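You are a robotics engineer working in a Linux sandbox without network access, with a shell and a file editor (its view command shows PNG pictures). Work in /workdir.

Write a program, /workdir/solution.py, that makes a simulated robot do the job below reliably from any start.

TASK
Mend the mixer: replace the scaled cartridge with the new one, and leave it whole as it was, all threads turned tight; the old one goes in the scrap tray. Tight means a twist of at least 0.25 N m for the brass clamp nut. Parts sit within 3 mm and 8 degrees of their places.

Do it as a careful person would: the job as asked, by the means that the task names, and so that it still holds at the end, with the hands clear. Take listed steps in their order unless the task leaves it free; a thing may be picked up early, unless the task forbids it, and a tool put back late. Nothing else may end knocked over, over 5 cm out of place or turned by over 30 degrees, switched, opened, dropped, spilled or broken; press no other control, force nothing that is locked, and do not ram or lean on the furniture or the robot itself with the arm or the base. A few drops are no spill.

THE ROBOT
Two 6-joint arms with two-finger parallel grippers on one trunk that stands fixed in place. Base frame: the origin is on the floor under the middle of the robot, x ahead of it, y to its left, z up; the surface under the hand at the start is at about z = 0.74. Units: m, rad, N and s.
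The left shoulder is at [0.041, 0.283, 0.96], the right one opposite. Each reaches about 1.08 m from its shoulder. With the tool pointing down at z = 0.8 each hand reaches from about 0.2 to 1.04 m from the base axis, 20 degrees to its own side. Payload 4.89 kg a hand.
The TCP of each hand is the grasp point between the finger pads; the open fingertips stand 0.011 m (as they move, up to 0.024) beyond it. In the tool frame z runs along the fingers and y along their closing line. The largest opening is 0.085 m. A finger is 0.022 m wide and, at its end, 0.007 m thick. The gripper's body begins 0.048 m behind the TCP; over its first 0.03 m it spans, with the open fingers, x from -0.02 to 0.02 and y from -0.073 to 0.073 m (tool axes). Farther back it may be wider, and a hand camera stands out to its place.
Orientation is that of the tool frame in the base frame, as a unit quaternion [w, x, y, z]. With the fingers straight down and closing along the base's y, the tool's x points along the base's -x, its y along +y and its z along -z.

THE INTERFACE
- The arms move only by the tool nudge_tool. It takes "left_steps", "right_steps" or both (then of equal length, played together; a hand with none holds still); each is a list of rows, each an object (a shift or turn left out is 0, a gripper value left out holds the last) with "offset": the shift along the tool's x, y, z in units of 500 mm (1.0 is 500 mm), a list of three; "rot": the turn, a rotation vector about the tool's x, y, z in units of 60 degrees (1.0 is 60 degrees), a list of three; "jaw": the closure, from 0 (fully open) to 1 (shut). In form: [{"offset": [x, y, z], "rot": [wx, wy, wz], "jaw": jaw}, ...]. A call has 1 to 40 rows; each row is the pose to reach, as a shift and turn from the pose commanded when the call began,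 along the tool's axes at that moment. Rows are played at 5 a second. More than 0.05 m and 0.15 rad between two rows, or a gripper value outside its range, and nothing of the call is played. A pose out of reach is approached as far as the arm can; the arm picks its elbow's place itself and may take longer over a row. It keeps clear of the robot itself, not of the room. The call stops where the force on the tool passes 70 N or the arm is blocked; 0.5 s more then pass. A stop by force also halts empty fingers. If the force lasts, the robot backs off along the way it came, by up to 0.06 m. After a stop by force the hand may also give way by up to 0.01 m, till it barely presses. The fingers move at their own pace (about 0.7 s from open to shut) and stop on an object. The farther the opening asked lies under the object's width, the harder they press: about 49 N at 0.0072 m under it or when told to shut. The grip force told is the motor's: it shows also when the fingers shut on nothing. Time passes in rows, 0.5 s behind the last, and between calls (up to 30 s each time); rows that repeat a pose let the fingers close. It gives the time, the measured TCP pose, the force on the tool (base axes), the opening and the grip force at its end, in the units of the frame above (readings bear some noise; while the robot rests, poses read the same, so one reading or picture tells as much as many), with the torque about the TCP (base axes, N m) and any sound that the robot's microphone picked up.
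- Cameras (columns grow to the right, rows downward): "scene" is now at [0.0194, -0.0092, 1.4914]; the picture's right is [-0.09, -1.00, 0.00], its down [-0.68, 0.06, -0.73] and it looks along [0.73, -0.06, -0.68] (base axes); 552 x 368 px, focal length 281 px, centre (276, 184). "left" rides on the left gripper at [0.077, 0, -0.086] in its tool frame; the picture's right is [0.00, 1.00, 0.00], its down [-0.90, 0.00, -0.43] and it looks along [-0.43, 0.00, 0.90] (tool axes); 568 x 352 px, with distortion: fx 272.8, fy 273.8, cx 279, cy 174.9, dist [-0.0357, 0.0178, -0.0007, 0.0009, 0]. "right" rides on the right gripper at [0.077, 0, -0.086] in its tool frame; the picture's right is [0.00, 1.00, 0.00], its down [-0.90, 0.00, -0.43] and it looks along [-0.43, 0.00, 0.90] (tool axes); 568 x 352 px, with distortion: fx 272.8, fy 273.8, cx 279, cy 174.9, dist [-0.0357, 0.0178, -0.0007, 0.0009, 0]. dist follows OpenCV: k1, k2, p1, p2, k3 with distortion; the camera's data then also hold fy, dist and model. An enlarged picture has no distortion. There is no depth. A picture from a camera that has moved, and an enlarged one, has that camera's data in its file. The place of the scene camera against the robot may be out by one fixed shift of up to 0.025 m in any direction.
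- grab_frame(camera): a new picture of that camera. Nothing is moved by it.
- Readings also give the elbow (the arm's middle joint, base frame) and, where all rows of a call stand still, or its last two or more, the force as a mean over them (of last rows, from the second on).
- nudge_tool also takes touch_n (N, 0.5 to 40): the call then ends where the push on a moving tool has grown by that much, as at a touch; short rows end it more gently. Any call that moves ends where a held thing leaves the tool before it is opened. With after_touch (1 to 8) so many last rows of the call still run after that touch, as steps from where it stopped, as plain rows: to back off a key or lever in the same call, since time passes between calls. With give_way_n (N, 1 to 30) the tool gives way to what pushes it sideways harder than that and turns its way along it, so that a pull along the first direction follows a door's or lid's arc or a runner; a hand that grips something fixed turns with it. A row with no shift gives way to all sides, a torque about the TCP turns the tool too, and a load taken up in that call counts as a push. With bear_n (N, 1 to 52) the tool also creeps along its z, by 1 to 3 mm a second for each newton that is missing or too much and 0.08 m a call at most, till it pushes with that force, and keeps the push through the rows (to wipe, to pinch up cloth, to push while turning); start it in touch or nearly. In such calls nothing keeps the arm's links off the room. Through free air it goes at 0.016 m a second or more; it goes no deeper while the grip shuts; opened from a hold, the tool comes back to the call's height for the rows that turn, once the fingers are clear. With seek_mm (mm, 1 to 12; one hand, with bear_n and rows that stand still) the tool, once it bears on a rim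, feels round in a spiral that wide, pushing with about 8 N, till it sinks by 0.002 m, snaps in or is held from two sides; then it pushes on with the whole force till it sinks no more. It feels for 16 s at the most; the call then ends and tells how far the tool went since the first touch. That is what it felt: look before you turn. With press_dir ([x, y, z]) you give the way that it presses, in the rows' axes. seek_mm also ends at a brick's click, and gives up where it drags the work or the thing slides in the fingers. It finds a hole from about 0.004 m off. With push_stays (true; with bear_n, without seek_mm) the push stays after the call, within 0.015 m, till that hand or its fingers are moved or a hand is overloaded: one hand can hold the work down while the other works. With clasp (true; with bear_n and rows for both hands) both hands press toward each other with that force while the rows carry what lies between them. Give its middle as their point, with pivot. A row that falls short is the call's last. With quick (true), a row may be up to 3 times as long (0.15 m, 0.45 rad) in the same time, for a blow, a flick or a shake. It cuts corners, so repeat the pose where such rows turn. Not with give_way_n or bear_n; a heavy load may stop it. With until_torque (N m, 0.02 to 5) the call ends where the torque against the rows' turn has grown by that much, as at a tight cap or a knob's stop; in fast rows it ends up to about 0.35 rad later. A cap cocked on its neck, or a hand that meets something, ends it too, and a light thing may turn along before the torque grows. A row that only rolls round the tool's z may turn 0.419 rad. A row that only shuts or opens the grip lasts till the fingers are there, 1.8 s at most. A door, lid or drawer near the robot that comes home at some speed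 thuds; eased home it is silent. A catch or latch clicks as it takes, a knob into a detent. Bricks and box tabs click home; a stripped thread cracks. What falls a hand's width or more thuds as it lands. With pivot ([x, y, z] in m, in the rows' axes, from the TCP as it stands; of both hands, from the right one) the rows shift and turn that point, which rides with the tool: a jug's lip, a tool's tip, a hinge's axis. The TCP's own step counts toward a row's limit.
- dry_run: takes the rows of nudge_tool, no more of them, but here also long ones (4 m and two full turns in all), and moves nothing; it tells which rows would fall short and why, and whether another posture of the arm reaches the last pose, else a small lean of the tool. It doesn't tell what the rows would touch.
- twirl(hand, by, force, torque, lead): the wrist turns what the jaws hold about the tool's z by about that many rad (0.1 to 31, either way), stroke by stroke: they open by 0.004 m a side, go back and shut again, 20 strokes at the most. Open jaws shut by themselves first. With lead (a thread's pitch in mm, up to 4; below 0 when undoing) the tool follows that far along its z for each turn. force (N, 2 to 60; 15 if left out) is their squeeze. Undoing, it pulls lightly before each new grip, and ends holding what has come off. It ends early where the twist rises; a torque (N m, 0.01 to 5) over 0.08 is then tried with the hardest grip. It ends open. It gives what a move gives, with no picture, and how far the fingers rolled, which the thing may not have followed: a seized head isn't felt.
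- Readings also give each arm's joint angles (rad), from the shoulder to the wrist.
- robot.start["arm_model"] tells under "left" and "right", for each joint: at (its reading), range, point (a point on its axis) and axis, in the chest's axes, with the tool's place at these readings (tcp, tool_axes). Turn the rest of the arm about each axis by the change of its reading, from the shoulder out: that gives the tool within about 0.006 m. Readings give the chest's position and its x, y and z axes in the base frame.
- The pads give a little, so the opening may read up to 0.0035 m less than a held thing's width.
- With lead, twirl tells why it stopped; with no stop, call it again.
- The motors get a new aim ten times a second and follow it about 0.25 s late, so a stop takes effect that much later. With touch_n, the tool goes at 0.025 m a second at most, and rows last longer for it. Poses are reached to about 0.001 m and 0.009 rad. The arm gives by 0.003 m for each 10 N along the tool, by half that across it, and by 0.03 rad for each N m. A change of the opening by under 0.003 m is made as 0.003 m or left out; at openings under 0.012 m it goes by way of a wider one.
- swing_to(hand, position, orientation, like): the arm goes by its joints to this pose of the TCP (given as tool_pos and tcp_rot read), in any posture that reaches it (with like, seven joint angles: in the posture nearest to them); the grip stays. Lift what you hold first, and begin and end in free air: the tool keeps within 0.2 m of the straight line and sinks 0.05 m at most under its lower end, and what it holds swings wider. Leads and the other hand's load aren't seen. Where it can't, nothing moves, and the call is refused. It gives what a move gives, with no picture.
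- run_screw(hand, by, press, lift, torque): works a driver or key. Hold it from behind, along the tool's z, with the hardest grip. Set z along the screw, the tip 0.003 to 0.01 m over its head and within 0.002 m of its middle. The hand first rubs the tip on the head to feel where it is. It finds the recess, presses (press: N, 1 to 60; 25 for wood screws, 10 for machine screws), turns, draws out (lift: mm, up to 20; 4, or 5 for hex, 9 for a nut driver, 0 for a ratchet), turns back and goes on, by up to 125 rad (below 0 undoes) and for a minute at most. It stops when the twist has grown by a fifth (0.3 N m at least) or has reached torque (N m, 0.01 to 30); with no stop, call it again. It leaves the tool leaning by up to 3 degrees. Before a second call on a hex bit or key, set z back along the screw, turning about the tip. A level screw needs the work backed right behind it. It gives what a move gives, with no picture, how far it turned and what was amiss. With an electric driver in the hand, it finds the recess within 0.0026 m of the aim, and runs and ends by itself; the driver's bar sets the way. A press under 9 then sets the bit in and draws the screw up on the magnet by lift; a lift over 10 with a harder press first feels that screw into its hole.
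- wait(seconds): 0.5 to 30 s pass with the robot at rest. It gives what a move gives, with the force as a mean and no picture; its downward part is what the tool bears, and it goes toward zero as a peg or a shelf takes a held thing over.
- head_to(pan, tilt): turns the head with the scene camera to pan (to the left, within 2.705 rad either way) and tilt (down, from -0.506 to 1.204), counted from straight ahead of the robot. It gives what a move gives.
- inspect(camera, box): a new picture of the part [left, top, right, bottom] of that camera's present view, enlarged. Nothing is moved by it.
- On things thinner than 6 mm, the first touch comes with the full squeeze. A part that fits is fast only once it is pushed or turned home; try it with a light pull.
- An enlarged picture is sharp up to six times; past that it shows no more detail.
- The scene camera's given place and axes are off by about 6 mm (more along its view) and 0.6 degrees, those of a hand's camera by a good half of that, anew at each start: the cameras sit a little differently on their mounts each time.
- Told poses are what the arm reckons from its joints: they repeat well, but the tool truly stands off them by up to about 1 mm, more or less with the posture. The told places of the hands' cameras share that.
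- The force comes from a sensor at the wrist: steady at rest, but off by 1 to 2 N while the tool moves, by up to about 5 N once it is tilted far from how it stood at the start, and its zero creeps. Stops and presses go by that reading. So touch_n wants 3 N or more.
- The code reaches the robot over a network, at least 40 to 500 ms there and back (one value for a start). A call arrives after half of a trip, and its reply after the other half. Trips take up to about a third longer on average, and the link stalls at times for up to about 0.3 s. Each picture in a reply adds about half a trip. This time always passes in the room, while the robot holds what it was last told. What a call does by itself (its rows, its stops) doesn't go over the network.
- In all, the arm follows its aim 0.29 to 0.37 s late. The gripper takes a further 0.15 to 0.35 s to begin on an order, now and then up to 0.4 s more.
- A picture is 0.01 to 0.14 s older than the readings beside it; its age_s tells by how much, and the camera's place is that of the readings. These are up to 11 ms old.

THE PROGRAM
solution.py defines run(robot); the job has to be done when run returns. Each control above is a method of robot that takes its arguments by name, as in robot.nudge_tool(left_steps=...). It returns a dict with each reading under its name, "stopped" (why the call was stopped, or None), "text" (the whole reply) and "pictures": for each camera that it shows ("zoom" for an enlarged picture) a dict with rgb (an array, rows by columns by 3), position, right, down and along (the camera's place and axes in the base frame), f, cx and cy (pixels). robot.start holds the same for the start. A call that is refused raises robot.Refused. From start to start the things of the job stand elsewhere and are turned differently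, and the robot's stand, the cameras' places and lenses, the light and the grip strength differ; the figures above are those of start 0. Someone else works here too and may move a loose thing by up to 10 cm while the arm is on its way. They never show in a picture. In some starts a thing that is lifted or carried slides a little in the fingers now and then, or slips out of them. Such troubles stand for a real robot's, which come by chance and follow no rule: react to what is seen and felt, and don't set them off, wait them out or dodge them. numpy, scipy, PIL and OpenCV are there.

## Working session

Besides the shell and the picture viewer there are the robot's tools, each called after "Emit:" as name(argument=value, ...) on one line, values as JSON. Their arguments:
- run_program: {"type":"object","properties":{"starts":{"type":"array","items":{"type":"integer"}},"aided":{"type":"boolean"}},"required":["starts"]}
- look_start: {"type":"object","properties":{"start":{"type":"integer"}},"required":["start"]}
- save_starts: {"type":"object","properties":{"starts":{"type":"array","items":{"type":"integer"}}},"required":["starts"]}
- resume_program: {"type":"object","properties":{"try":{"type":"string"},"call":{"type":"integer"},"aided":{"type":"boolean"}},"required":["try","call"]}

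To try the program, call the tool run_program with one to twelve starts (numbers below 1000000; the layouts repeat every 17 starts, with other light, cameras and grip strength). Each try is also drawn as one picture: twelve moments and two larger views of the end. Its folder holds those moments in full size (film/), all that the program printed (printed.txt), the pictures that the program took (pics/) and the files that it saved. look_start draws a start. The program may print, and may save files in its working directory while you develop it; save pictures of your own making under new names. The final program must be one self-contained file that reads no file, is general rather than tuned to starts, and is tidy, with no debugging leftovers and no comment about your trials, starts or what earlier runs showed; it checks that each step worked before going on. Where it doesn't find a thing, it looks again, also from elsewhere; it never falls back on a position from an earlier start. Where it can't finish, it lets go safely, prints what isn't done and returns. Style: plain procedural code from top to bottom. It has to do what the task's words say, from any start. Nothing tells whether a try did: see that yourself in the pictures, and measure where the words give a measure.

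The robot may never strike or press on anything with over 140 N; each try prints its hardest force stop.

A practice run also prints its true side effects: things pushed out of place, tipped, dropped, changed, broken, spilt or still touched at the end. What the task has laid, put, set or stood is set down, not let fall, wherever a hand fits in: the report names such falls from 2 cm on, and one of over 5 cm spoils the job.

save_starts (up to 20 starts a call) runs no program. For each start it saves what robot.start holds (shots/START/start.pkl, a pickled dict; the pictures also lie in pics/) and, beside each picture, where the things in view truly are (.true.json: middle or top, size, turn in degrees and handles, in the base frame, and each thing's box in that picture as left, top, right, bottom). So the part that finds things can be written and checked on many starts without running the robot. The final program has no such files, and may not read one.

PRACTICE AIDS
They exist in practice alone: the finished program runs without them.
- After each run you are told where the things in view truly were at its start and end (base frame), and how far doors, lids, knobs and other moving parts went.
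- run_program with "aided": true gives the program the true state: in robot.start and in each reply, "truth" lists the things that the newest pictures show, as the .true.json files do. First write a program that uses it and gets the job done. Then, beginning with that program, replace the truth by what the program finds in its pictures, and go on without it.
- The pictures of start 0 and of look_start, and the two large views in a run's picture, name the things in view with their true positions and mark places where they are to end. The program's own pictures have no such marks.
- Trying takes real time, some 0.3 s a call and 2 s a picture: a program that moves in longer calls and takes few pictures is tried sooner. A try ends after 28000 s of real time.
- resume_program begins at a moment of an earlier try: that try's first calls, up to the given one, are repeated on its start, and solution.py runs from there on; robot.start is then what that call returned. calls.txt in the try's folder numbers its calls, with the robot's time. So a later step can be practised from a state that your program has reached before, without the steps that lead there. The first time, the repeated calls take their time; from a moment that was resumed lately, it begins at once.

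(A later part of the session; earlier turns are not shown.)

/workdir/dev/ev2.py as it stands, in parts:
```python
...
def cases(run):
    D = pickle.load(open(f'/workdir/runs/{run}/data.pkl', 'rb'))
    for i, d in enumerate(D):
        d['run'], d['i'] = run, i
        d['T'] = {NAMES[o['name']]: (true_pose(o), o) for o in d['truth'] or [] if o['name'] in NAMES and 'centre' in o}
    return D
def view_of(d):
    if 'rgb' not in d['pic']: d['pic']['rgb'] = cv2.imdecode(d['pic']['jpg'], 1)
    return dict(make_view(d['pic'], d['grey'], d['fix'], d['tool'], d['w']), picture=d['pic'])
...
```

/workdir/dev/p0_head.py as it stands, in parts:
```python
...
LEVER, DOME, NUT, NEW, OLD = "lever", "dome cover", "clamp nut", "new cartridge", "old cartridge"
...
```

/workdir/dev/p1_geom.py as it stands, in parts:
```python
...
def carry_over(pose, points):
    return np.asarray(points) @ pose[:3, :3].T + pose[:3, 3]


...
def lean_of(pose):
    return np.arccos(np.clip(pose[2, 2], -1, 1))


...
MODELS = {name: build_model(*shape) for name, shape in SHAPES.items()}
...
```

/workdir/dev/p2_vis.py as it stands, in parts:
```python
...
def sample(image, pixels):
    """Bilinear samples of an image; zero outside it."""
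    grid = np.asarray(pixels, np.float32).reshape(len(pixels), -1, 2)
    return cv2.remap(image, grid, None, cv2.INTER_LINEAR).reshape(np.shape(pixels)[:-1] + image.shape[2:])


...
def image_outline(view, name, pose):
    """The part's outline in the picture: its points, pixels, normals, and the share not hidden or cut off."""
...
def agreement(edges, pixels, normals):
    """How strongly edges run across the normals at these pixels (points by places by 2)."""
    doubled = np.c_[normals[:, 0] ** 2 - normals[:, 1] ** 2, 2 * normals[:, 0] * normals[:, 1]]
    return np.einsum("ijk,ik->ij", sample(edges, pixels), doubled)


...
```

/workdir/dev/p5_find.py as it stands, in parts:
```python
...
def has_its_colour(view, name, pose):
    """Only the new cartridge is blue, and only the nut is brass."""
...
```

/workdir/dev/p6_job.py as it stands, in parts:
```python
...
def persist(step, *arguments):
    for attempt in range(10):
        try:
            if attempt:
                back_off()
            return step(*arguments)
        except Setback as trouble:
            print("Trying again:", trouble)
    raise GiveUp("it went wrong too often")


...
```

```bash
cd /workdir && c() { sed 's/F\[\([^]]*\)\]/F\1/; s/TRUE/T/; s/Trying again: /!! /' | cut -c1-${1:-200}; }; echo 15; grep -m1 -B9 "no clear way" runs/021_start15/printed.txt | c; echo 19; grep -m1 -B4 "didn't get" runs/021_start19/printed.txt | c 300; echo 26; grep -m1 -B22 "didn't come down" runs/021_start26/printed.txt | c; echo 30; grep -A60 "INJECT new" runs/021_start30/printed.txt | grep "fit#" | head -8 | c
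```

```text
15
#215 [368] move<travel<try_travel r [0.4792 0.1124 0.8975] y114.5 t-6.0 F-0.2, 0.3, 1.0 Tz0.0 w0.0852  
#216 [369] move<travel<try_travel r [0.4798 0.1136 0.8985] y114.5 t-5.6 F-0.3, -0.2, 0.9 Tz0.0 w0.0852  
#218 [371] move<travel<try_travel r [0.407  0.0808 0.8987] y114.5 t-5.4 F0.0, 0.7, 0.8 Tz0.0 w0.0852  
#219 [372] move<travel<try_travel r [0.4075 0.0798 0.8976] y114.5 t-5.8 F-0.1, 0.7, 0.5 Tz-0.01 w0.0852  
#221 [374] move<travel<try_travel r [0.552  0.1472 0.8989] y114.5 t-5.5 F-0.8, 0.4, 0.6 Tz0.01 w0.0852  
#222 [375] move<travel<try_travel r [0.5526 0.1472 0.899 ] y114.7 t-5.6 F0.1, 0.1, 0.7 Tz0.0 w0.0852  
     fit#38 study<search<locate<scrap_old_cartridge old cartridge n=3 1s s=0.47 p=[0.4826 0.0963 0.756 ] c=[0.4707 0.1135 0.7564] yaw=126.0 lean=88.8 T [0.464, 0.124, 0.758] z0=0.734 yaw=126 tilt=90
#224 [380] move<travel<rest r [ 0.4988 -0.4209  1.0397] y0.1 t-0.1 F0.0, 0.5, 0.1 Tz-0.01 w0.0852  
#225 [381] move<travel<rest r [ 0.5009 -0.4193  1.04  ] y-0.3 t-0.1 F-0.5, 0.4, 0.5 Tz-0.03 w0.0852  
!! there is no clear way for the left hand
19
     fit#37 confirm<set_down<get_hold<fetch old cartridge n=1 0s s=0.61 p=[ 0.559  -0.1383  0.7469] c=[ 0.5592 -0.1381  0.7679] yaw=97.7 lean=0.7 T [0.562, -0.14, 0.773] z0=0.74 yaw=-83 tilt=0
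#194 [356] move<travel<approach l [ 0.5239 -0.1891  0.8408] y-128.0 t-61.1 F0.4, -0.6, -0.4 Tz0.04 w0.0699  
#195 [357] move<travel<approach l [ 0.5293 -0.1806  0.8423] y-112.4 t-50.9 F0.0, -0.3, -0.5 Tz-0.02 w0.0699  left hand out of reach, approached as far as the arm can: row 4 (row 4: the arm would meet the other arm; short by 0.004 m and 0.122 rad)
#196 [359] move<travel<approach l [ 0.5293 -0.1807  0.8422] y-112.4 t-50.9 F-0.1, -0.2, -0.8 Tz-0.03 w0.0699  left hand out of reach, approached as far as the arm can: row 1 (row 1: the arm would meet the other arm; short by 0.004 m and 0.105 rad)
!! the left hand didn't get to its place
26
#487 [772] move<travel<approach r [ 0.6882 -0.2443  0.8915] y1.1 t-0.1 F0.0, -0.1, -0.8 Tz0.0 w0.0811  
#488 [774] move<travel<approach r [ 0.6892 -0.2437  0.8226] y1.0 t-0.1 F-0.3, -0.6, -0.1 Tz0.02 w0.0811  
     fit#101 confirm<approach<get_hold<fetch lever n=1 0s s=0.42 p=[ 0.7061 -0.226   0.7406] c=[ 0.6745 -0.2269  0.7601] yaw=1.6 lean=2.6 T [0.685, -0.249, 0.759] z0=0.74 yaw=45 tilt=0
     fit#101 confirm<approach<get_hold<fetch lever n=1 0s s=0.40 p=[ 0.7072 -0.2259  0.74  ] c=[ 0.6747 -0.2267  0.7582] yaw=1.4 lean=0.0 T [0.685, -0.249, 0.759] z0=0.74 yaw=45 tilt=0
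#490 [775] move<travel<approach r [ 0.7073 -0.2264  0.8234] y1.0 t-0.1 F-0.1, -0.9, -0.3 Tz0.01 w0.0811  
#491 [776] move<travel<approach r [ 0.7072 -0.2265  0.8234] y1.5 t0.0 F-0.1, -1.4, -0.5 Tz0.01 w0.0811  
     fit#102 confirm<approach<get_hold<fetch lever n=1 0s s=0.44 p=[ 0.7074 -0.226   0.7407] c=[ 0.6747 -0.226   0.7586] yaw=-0.1 lean=0.5 T [0.685, -0.249, 0.759] z0=0.74 yaw=45 tilt=0
     fit#102 confirm<approach<get_hold<fetch lever n=1 0s s=0.43 p=[ 0.7077 -0.226   0.74  ] c=[ 0.6752 -0.2256  0.7582] yaw=-0.8 lean=0.0 T [0.685, -0.249, 0.759] z0=0.74 yaw=45 tilt=0
#493 [780] move<approach<get_hold r [ 0.7077 -0.2261  0.7638] y1.5 t-0.1 F0.4, -0.9, -0.2 Tz0.02 w0.0811  
#494 [782] close_on<get_hold<fetch r [ 0.7078 -0.2261  0.764 ] y1.5 t0.1 F-0.1, -0.8, -0.5 Tz0.03 w0.046  
#495 [784] move<travel<offer r [ 0.708  -0.2263  0.9098] y1.5 t0.1 F-0.1, -0.5, -2.1 Tz0.01 w0.046  
#496 [787] move<travel<offer r [0.7499 0.0103 0.9319] y0.0 t0.1 F-0.2, -1.6, -1.9 Tz0.01 w0.046  
#497 [788] move<travel<offer r [0.7502 0.0104 0.9303] y-0.0 t0.0 F-0.1, -0.8, -1.1 Tz0.02 w0.046  
     fit#103 measure_grasp<offer<offer<push_on lever n=1 0s s=0.48 p=[0.7513 0.0106 0.9056] c=[0.7188 0.0163 0.9229] yaw=-10.5 lean=1.7 T [0.726, -0.012, 0.925] z0=0.906 yaw=43 tilt=0
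     OFFER lever above=0.6 grasp=[-41.8751   1.6999  66.4516] tilt=-1.7 spin=-10.5
!! the lever sat badly in the fingers
#499 [790] move<back_off r [0.7502 0.0104 0.9305] y-0.0 t0.0 F-0.2, -0.9, -1.4 Tz0.02 w0.046  
#500 [791] move<travel<set_down r [0.7492 0.0107 0.9696] y-0.0 t0.0 F-0.2, -0.9, -2.2 Tz0.01 w0.046  
#501 [794] move<travel<set_down r [ 0.7024 -0.2061  0.9698] y7.3 t-1.8 F0.4, -0.7, -1.4 Tz0.01 w0.046  
#502 [796] move<travel<set_down r [ 0.7013 -0.206   0.8424] y7.3 t-1.5 F0.0, -0.6, -1.2 Tz0.02 w0.046  
     fit#104 measure_grasp<set_down<put_aside<locate lever n=1 0s s=0.26 p=[ 0.7697 -0.2033  0.7617] c=[ 0.7332 -0.1987  0.7673] yaw=-8.3 lean=21.5 T [0.68, -0.232, 0.838] z0=0.818 yaw=50 tilt=2
#504 [802] move<feel_down<set_down r [ 0.7009 -0.206   0.7875] y7.3 t-1.5 F0.1, -0.7, -1.0 Tz0.02 w0.046  
!! the lever didn't come down on the table
30
     fit#31 study<search<locate<fetch new cartridge n=3 1s s=0.81 p=[ 0.8569 -0.2935  0.7387] c=[ 0.8569 -0.2936  0.7597] yaw=45.7 lean=0.4 T [0.858, -0.293, 0.773] z0=0.74 yaw=-139 tilt=0
     fit#43 study<search<locate<fetch new cartridge n=3 1s s=0.73 p=[ 0.8563 -0.2941  0.739 ] c=[ 0.8564 -0.2941  0.76  ] yaw=41.8 lean=0.2 T [0.858, -0.293, 0.773] z0=0.74 yaw=-139 tilt=0
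```

```bash
cd /workdir/dev && python ev2.py 021_start26:101,103 021_start30:31,43 && grep -n "fit#" ../runs/021_start26/printed.txt | grep lever | head -8 | sed 's/TRUE/T/' | cut -c1-200;  grep -E "fit#|sat badly|OFFER lever" ../runs/021_start24/printed.txt | grep -A1 -E "measure_grasp<offer.*lever" | sed 's/TRUE/T/' | cut -c1-200
```

```text
3:     fit#9 find_mixer<survey lever n=1 0s s=0.55 p=[0.7507 0.0133 0.8624] c=[0.7182 0.0131 0.8805] yaw=0.2 lean=0.1 T [0.718, 0.01, 0.881] z0=0.863 yaw=0 tilt=0
53:     fit#24 study<search<locate<strip lever n=3 2s s=0.63 p=[ 0.6878 -0.2446  0.7393] c=[ 0.6562 -0.245   0.759 ] yaw=1.0 lean=2.8 T [0.656, -0.245, 0.759] z0=0.74 yaw=1 tilt=0
470:     fit#101 confirm<approach<get_hold<fetch lever n=1 0s s=0.42 p=[ 0.7061 -0.226   0.7406] c=[ 0.6745 -0.2269  0.7601] yaw=1.6 lean=2.6 T [0.685, -0.249, 0.759] z0=0.74 yaw=45 tilt=0
471:     fit#101 confirm<approach<get_hold<fetch lever n=1 0s s=0.40 p=[ 0.7072 -0.2259  0.74  ] c=[ 0.6747 -0.2267  0.7582] yaw=1.4 lean=0.0 T [0.685, -0.249, 0.759] z0=0.74 yaw=45 tilt=0
474:     fit#102 confirm<approach<get_hold<fetch lever n=1 0s s=0.44 p=[ 0.7074 -0.226   0.7407] c=[ 0.6747 -0.226   0.7586] yaw=-0.1 lean=0.5 T [0.685, -0.249, 0.759] z0=0.74 yaw=45 tilt=0
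475:     fit#102 confirm<approach<get_hold<fetch lever n=1 0s s=0.43 p=[ 0.7077 -0.226   0.74  ] c=[ 0.6752 -0.2256  0.7582] yaw=-0.8 lean=0.0 T [0.685, -0.249, 0.759] z0=0.74 yaw=45 tilt=0
481:     fit#103 measure_grasp<offer<offer<push_on lever n=1 0s s=0.48 p=[0.7513 0.0106 0.9056] c=[0.7188 0.0163 0.9229] yaw=-10.5 lean=1.7 T [0.726, -0.012, 0.925] z0=0.906 yaw=43 tilt=0
488:     fit#104 measure_grasp<set_down<put_aside<locate lever n=1 0s s=0.26 p=[ 0.7697 -0.2033  0.7617] c=[ 0.7332 -0.1987  0.7673] yaw=-8.3 lean=21.5 T [0.68, -0.232, 0.838] z0=0.818 yaw=50 tilt=2
     fit#58 measure_grasp<offer<offer<push_on lever n=1 0s s=0.56 p=[0.8509 0.0096 0.8987] c=[0.8187 0.0027 0.916 ] yaw=12.3 lean=1.6 T [0.818, 0.002, 0.918] z0=0.899 yaw=14 tilt=0
     OFFER lever above=36.9 grasp=[-0.8229  0.078  21.9055] tilt=-1.4 spin=12.5
--
     fit#62 measure_grasp<offer<offer<push_on lever n=1 0s s=0.58 p=[0.8514 0.01   0.8972] c=[0.8184 0.0115 0.9142] yaw=-2.5 lean=1.8 T [0.818, 0.012, 0.916] z0=0.896 yaw=-4 tilt=1
     OFFER lever above=35.2 grasp=[-0.9435  0.0713 23.7266] tilt=-1.7 spin=-2.2
--
     fit#66 measure_grasp<offer<offer<push_on lever n=1 0s s=0.61 p=[0.8522 0.01   0.8975] c=[0.8195 0.0095 0.9153] yaw=0.6 lean=0.7 T [0.819, 0.01, 0.917] z0=0.898 yaw=0 tilt=0
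     OFFER lever above=35.7 grasp=[-1.143   0.2393 23.4806] tilt=-0.8 spin=1.0
--
     fit#70 measure_grasp<offer<offer<push_on lever n=1 0s s=0.60 p=[0.8519 0.0101 0.8975] c=[0.8191 0.0106 0.9151] yaw=-0.9 lean=1.0 T [0.818, 0.011, 0.917] z0=0.898 yaw=-2 tilt=0
     OFFER lever above=1.5 grasp=[-1.2166  0.2176 23.7166] tilt=-1.0 spin=-0.4
```

View /workdir/pics/m.png

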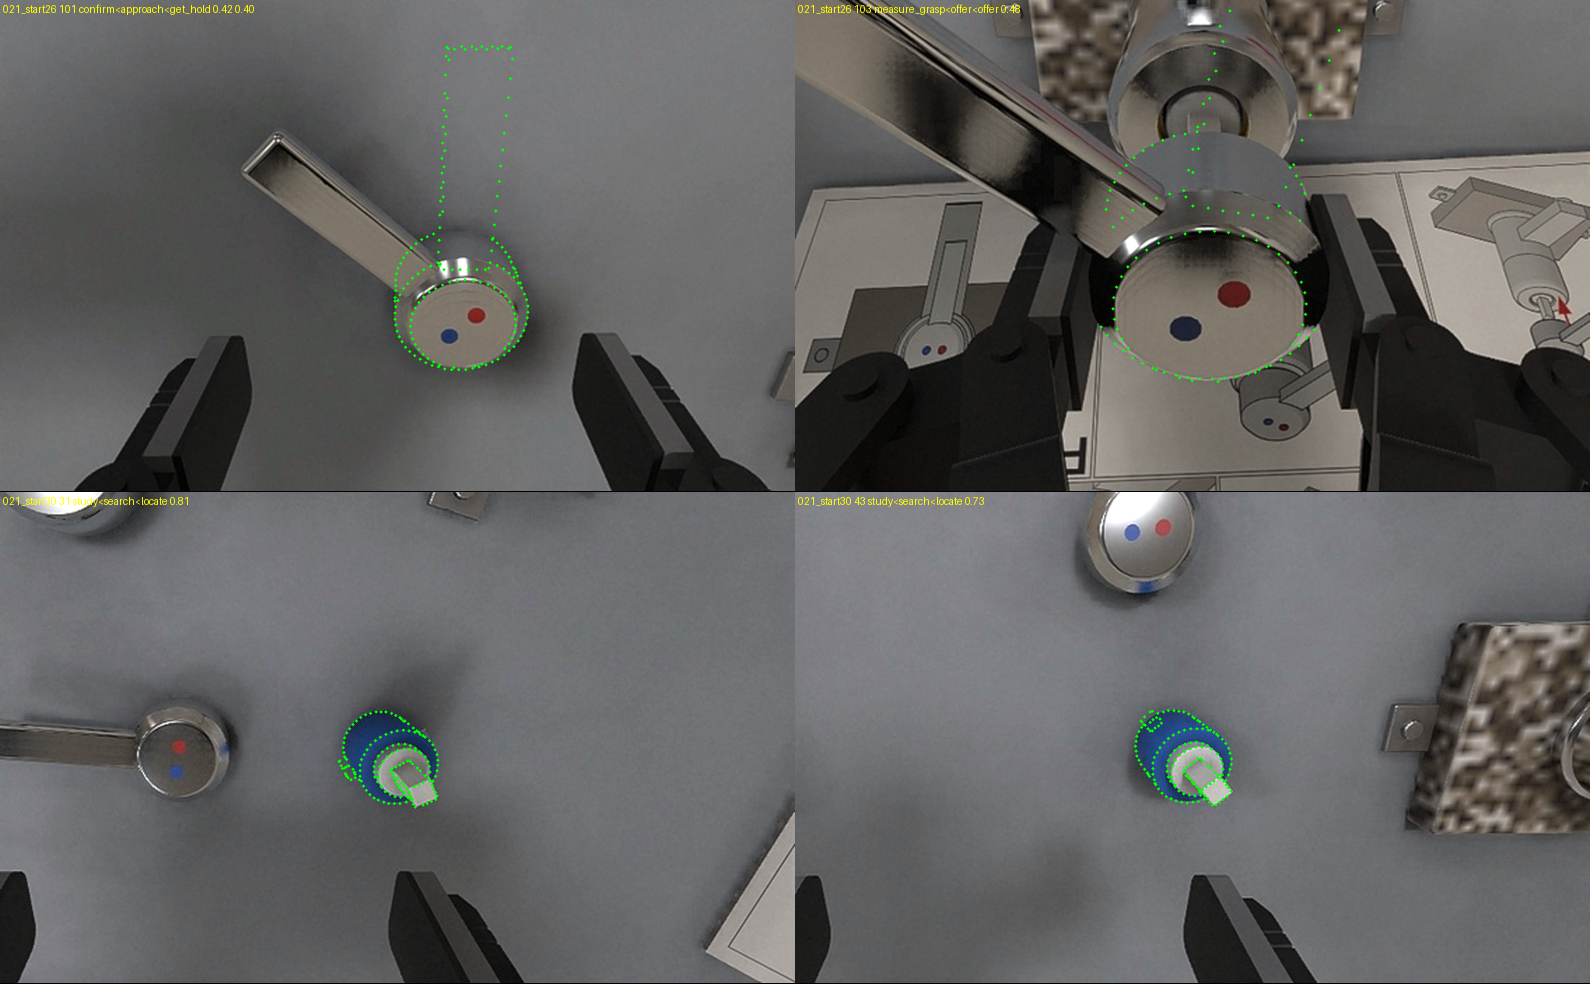

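```bash
cd /workdir/dev && cat > t_st.py <<'E'
import re,sys,glob,numpy as np,collections
S=collections.defaultdict(list)
for f in sorted(g for a in sys.argv[1:] for g in glob.glob(f'/workdir/runs/{a}/printed.txt')):
    for l in open(f):
        m=re.match(r'\s+fit#(\d+) (study|confirm|look_on_mixer|measure_grasp)\S* (.*?) n=(\d) \S+ s=(\S+) p=\[(.*?)\] c=\[(.*?)\] yaw=(\S+) lean=(\S+)(?: TRUE \[(.*?)\] z0=\S+ yaw=(\S+) tilt=(\S+))?',l)
        if not m: continue
        i,k,name,n,s,p,c,yaw,lean,t,ty,tt=m.groups(); c=np.array(c.split(),float)
        ok=t is not None and np.linalg.norm(c-np.array(t.split(','),float))<(0.02 if 'cart' in name else 0.01) and abs(float(lean)-float(tt))<15
        S[k,name,ok].append((float(s),f.split('/')[3][-2:]+':'+i))
for k in sorted(S):
    a=sorted(S[k],reverse=not k[2]); print(*k,len(a),'med %.2f'%np.median([x[0] for x in a]),' '.join(f'{s:.2f}@{w}' for s,w in a[:5]))
E
python t_st.py '021*'; grep -B3 -A1 "in the way" ../runs/021_start2[68]/printed.txt | cut -d/ -f4- | cut -c13-220
```

```text
confirm clamp nut False 4 med 0.14 0.23@18:48 0.21@29:45 0.08@23:43 0.07@23:43
confirm clamp nut True 57 med 0.78 0.50@25:62 0.59@15:19 0.59@25:64 0.59@29:50 0.60@26:59
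confirm dome cover False 3 med 0.21 0.27@28:51 0.21@26:68 0.11@18:59
confirm dome cover True 48 med 0.59 0.44@26:97 0.46@15:17 0.50@26:95 0.51@26:97 0.52@15:17
confirm lever False 6 med 0.41 0.44@26:102 0.43@26:102 0.42@26:101 0.40@26:101 0.30@23:68
confirm lever True 63 med 0.64 0.34@31:61 0.42@28:88 0.43@23:66 0.45@28:87 0.46@24:57
confirm new cartridge False 6 med 0.21 0.26@18:30 0.25@25:36 0.25@18:30 0.18@25:36 0.09@24:30
confirm new cartridge True 96 med 0.69 0.21@23:27 0.27@23:27 0.47@25:50 0.52@25:52 0.53@30:27
confirm old cartridge False 1 med 0.63 0.63@30:25
confirm old cartridge True 20 med 0.60 0.45@29:31 0.49@15:30 0.49@19:34 0.49@19:35 0.56@15:25
look_on_mixer clamp nut False 3 med 0.18 0.20@27:19 0.18@31:47 0.17@29:37
look_on_mixer clamp nut True 13 med 0.49 0.14@24:21 0.17@25:21 0.20@26:33 0.22@18:21 0.46@24:52
look_on_mixer dome cover False 1 med 0.21 0.21@26:25
look_on_mixer dome cover True 9 med 0.39 0.37@24:56 0.38@28:80 0.38@31:57 0.39@25:73 0.39@29:66
look_on_mixer lever False 3 med 0.15 0.19@19:21 0.15@28:15 0.12@31:15
look_on_mixer lever True 14 med 0.64 0.48@24:71 0.51@24:72 0.60@25:77 0.61@25:76 0.61@31:76
look_on_mixer new cartridge False 1 med 0.23 0.23@23:38
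look_on_mixer new cartridge True 8 med 0.57 0.52@25:61 0.53@24:46 0.55@28:64 0.56@29:35 0.58@23:49
look_on_mixer old cartridge False 1 med 0.21 0.21@15:20
measure_grasp clamp nut False 2 med 0.34 0.35@29:44 0.34@29:43
measure_grasp clamp nut True 24 med 0.78 0.30@25:63 0.63@26:57 0.65@26:56 0.67@26:60 0.68@15:18
measure_grasp dome cover True 22 med 0.53 0.40@26:96 0.42@15:16 0.43@28:73 0.46@24:54 0.47@24:19
measure_grasp lever False 21 med 0.26 0.58@31:67 0.48@26:103 0.28@26:107 0.27@26:119 0.27@26:118
measure_grasp lever True 28 med 0.64 0.48@23:64 0.51@15:14 0.55@24:59 0.56@24:58 0.56@24:63
measure_grasp new cartridge True 20 med 0.71 0.51@28:53 0.57@28:54 0.61@25:42 0.62@24:45 0.63@24:36
measure_grasp old cartridge False 1 med 0.62 0.62@30:24
measure_grasp old cartridge True 10 med 0.57 0.40@29:30 0.46@31:25 0.54@23:24 0.55@15:31 0.57@19:36
study clamp nut False 15 med 0.43 0.54@27:45 0.52@27:48 0.51@27:69 0.46@27:75 0.46@27:25
study clamp nut True 10 med 0.71 0.45@18:25 0.59@25:25 0.66@26:37 0.69@24:25 0.71@18:52
study dome cover False 9 med 0.36 0.53@26:72 0.49@26:29 0.41@26:78 0.38@26:32 0.36@18:20
study dome cover True 5 med 0.60 0.49@18:63 0.50@26:94 0.60@29:63 0.70@28:71 0.72@28:23
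study lever True 14 med 0.62 0.46@19:25 0.51@24:18 0.53@31:65 0.55@25:18 0.60@31:72
study new cartridge True 29 med 0.71 0.62@15:13 0.62@31:34 0.65@18:40 0.66@19:20 0.66@25:48
study old cartridge True 7 med 0.57 0.42@15:24 0.43@15:29 0.47@15:38 0.57@19:33 0.59@25:29
#269 [411] move<travel<set_down r [ 0.6284 -0.1448  0.799 ] y-31.1 t-66.5 F[2.3, 0.3, -2.3] Tz0.19 w0.0507  
     fit#56 measure_grasp<set_down<get_hold<fetch clamp nut n=1 0s s=0.65 p=[ 0.6329 -0.148   0.798 ] c=[ 0.6192 -0.1398  0.7972] yaw=-31.1 lean=92.9 TRUE [0.619, -0.14, 0.797] z0=0.768 yaw=129 tilt=93
#271 [414] move<feel_down<set_down r [ 0.6286 -0.1447  0.7832] y-31.0 t-66.3 F[1.3, 1.6, -0.4] Tz0.23 w0.0507  the force on the tool changed by as much as was asked 
Trying again: something is in the way under the clamp nut
#272 [416] move<back_off r [ 0.6283 -0.1449  0.8401] y-31.1 t-66.9 F[2.7, 0.5, -3.2] Tz0.22 w0.0507  

     fit#53 measure_grasp<set_down<get_hold<fetch new cartridge n=1 0s s=0.51 p=[ 0.6626 -0.2673  0.7949] c=[ 0.6835 -0.2695  0.7953] yaw=33.8 lean=89.1 TRUE [0.695, -0.27, 0.799] z0=0.777 yaw=-5 tilt=90
#294 [567] move<set_down<get_hold r [ 0.6835 -0.2683  0.8017] y48.9 t-14.9 F[-1.7, -0.1, 31.5] Tz0.14 w0.0493  
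#295 [568] move<feel_down<set_down r [ 0.6841 -0.2685  0.8024] y49.0 t-14.5 F[-0.8, 1.6, 5.8] Tz0.07 w0.0493  the force on the tool changed by as much as was asked 
Trying again: something is in the way under the new cartridge
#296 [570] move<back_off r [ 0.6843 -0.2682  0.8389] y49.0 t-15.0 F[0.0, 1.2, 0.3] Tz0.03 w0.0493  
```

```bash
cd /workdir/dev && python ev2.py 021_start27:45,48,25 021_start26:72,29,78 021_start28:53 021_start26:56 021_start29:43; grep -E "fit#(72|29|78|32) " ../runs/021_start26/printed.txt | sed 's/TRUE/T/' | cut -c1-200; grep -B8 "fit#53 " ../runs/021_start28/printed.txt | cut -c1-220
```

```text
     fit#29 study<search<locate<strip dome cover n=3 2s s=0.49 p=[0.7496 0.0111 0.8129] c=[0.7496 0.0106 0.8339] yaw=0.2 lean=1.3 T [0.369, -0.026, 0.768] z0=0.728 yaw=44 tilt=90
     fit#32 study<search<locate<strip dome cover n=3 2s s=0.38 p=[ 0.7454 -0.0386  0.7524] c=[ 0.7544 -0.0412  0.7712] yaw=-15.2 lean=26.5 T [0.369, -0.026, 0.768] z0=0.728 yaw=44 tilt=90
     fit#72 study<search<locate<fetch dome cover n=3 2s s=0.53 p=[0.7513 0.0112 0.812 ] c=[0.7504 0.0108 0.833 ] yaw=0.2 lean=2.6 T [0.369, -0.026, 0.768] z0=0.728 yaw=44 tilt=90
     fit#78 study<search<locate<fetch dome cover n=3 2s s=0.41 p=[0.7675 0.0866 0.7627] c=[0.7681 0.0657 0.762 ] yaw=-88.3 lean=91.7 T [0.369, -0.026, 0.768] z0=0.728 yaw=44 tilt=90
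#285 [550] move<travel<approach r [ 0.7316 -0.1513  0.8906] y60.3 t-0.1 F[-0.1, -0.1, -0.1] Tz-0.01 w0.07  
#286 [551] move<travel<approach r [ 0.7318 -0.1514  0.8419] y59.6 t0.0 F[0.2, 0.6, 0.1] Tz0.02 w0.07  
     fit#52 confirm<approach<get_hold<fetch new cartridge n=1 0s s=0.60 p=[ 0.7146 -0.1534  0.775 ] c=[ 0.7355 -0.1511  0.7753] yaw=8.5 lean=89.2 TRUE [0.747, -0.149, 0.779] z0=0.757 yaw=7 tilt=90
#288 [555] move<approach<get_hold r [ 0.7321 -0.1512  0.7816] y60.1 t0.0 F[-0.1, 0.6, 0.0] Tz0.02 w0.07  
#289 [558] close_on<get_hold<fetch r [ 0.7322 -0.1511  0.7823] y60.1 t0.1 F[0.4, 0.8, 2.6] Tz0.02 w0.0493  
#290 [560] move<travel<set_down r [ 0.7314 -0.1516  0.8494] y60.1 t0.0 F[0.5, 0.4, -1.0] Tz-0.02 w0.0488  
#291 [562] move<travel<set_down r [ 0.6807 -0.2697  0.8494] y48.1 t0.1 F[1.1, 0.3, -0.8] Tz0.01 w0.0493  
#292 [564] move<travel<set_down r [ 0.6809 -0.2698  0.8022] y47.6 t0.5 F[0.5, -0.6, 5.0] Tz0.0 w0.0488  
     fit#53 measure_grasp<set_down<get_hold<fetch new cartridge n=1 0s s=0.51 p=[ 0.6626 -0.2673  0.7949] c=[ 0.6835 -0.2695  0.7953] yaw=33.8 lean=89.1 TRUE [0.695, -0.27, 0.799] z0=0.777 yaw=-5 tilt=90
```

View /workdir/pics/m.png

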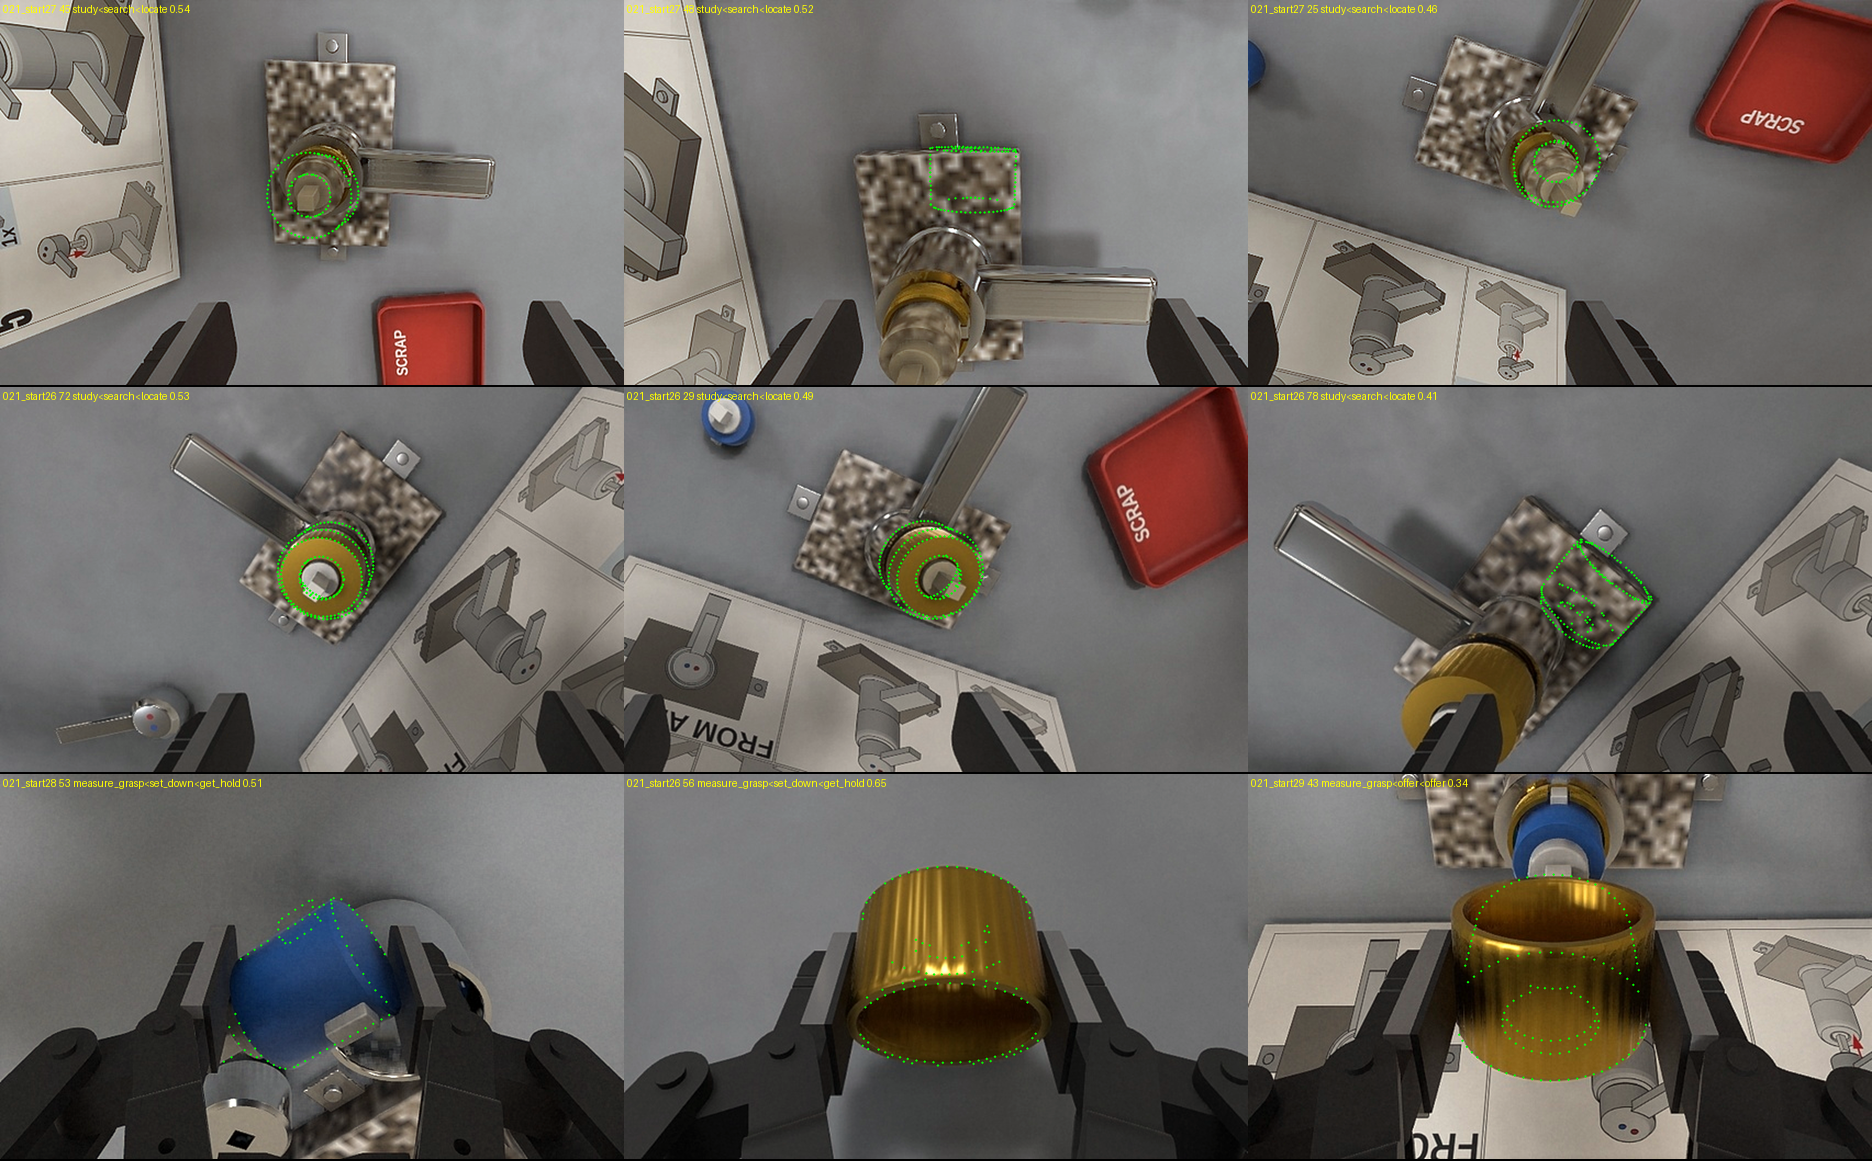

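```bash
cd /workdir/dev && cat > t_st2.py <<'E'
from ev2 import *
import collections
S=collections.defaultdict(list)
def studies(pats):
  for run in sorted(os.path.basename(p) for a in pats for p in glob.glob('/workdir/runs/'+a)):
    D=cases(run); grp=[]
    for d in D:
        if not d['tag'].startswith('study'): grp=[]; continue
        grp.append(d)
        if d['fits']:
            name,s,T=d['fits'][-1]; o=next((e['T'][name][1] for e in grp if name in e['T']),None)
            c=carry_over(T,[-0.0325*(name==LEVER),0,{LEVER:0.018,NEW:0.033,OLD:0.033}.get(name,MODELS[name]['height']/2)])
            ok=o is not None and np.linalg.norm(c-o['centre'])<0.01 and abs(np.degrees(lean_of(T))-o['tilt'])<15
            yield grp,name,s,T,bool(ok),o
            grp=[]
if __name__=='__main__':
  for grp,name,s,T,ok,o in studies(sys.argv[1:]):
    R=[]
    V=[view_of(d) for d in grp]
    for v in V:
        _,px,nr,share=image_outline(v,name,T)
        if share<0.3: continue
        st=np.arange(-9,9.1,1); A=agreement(v['ridges'],px[:,None]+nr[:,None]*st[:,None],nr)
        mag=np.linalg.norm(sample(v['ridges'],px[:,None]+nr[:,None]*st[:,None]),axis=2)
        E=agreement(v['edges'],px[:,None]+nr[:,None]*st[:,None],nr); P=np.linalg.norm(sample(v['edges'],px[:,None]+nr[:,None]*st[:,None]),axis=2)
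        loc=np.minimum(P[:,:6].mean(1),P[:,-6:].mean(1))
        R.append([A[:,9].mean(),(np.maximum(A[:,8:11].max(1),0)**3).mean(),(E[:,8:11].max(1)/(P[:,8:11].max(1)+v['floor']+3*loc)).mean()])
    S[name,ok,bool(has_its_colour(V[0],name,T))].append([s,*np.mean(R,0)])
  for k in sorted(S):
    a=np.array(S[k]); print(k,len(a),*[np.percentile(a[:,j],[0,50,100]) for j in range(4)])
E
python t_st2.py '021*'
```

```text
('clamp nut', False, False) 15 [0.36 0.43 0.54] [0.2  0.3  0.39] [0.3  0.34 0.48] [0.23 0.28 0.36]
('clamp nut', True, True) 10 [0.45 0.72 0.85] [0.5  0.77 0.95] [0.47 0.76 0.9 ] [0.41 0.7  0.88]
('dome cover', False, False) 2 [0.49 0.51 0.53] [0.55 0.58 0.61] [0.58 0.6  0.63] [0.58 0.6  0.62]
('dome cover', False, True) 7 [0.21 0.3  0.41] [0.16 0.25 0.36] [0.19 0.27 0.37] [0.2  0.26 0.38]
('dome cover', True, True) 5 [0.49 0.6  0.72] [0.4  0.69 0.78] [0.46 0.64 0.77] [0.46 0.68 0.75]
('lever', True, True) 14 [0.46 0.62 0.69] [0.42 0.67 0.76] [0.39 0.65 0.77] [0.48 0.66 0.8 ]
('new cartridge', True, True) 29 [0.62 0.71 0.82] [0.56 0.73 0.82] [0.55 0.69 0.77] [0.55 0.67 0.73]
('old cartridge', True, True) 7 [0.42 0.57 0.7 ] [0.43 0.5  0.6 ] [0.33 0.44 0.55] [0.43 0.49 0.53]
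```

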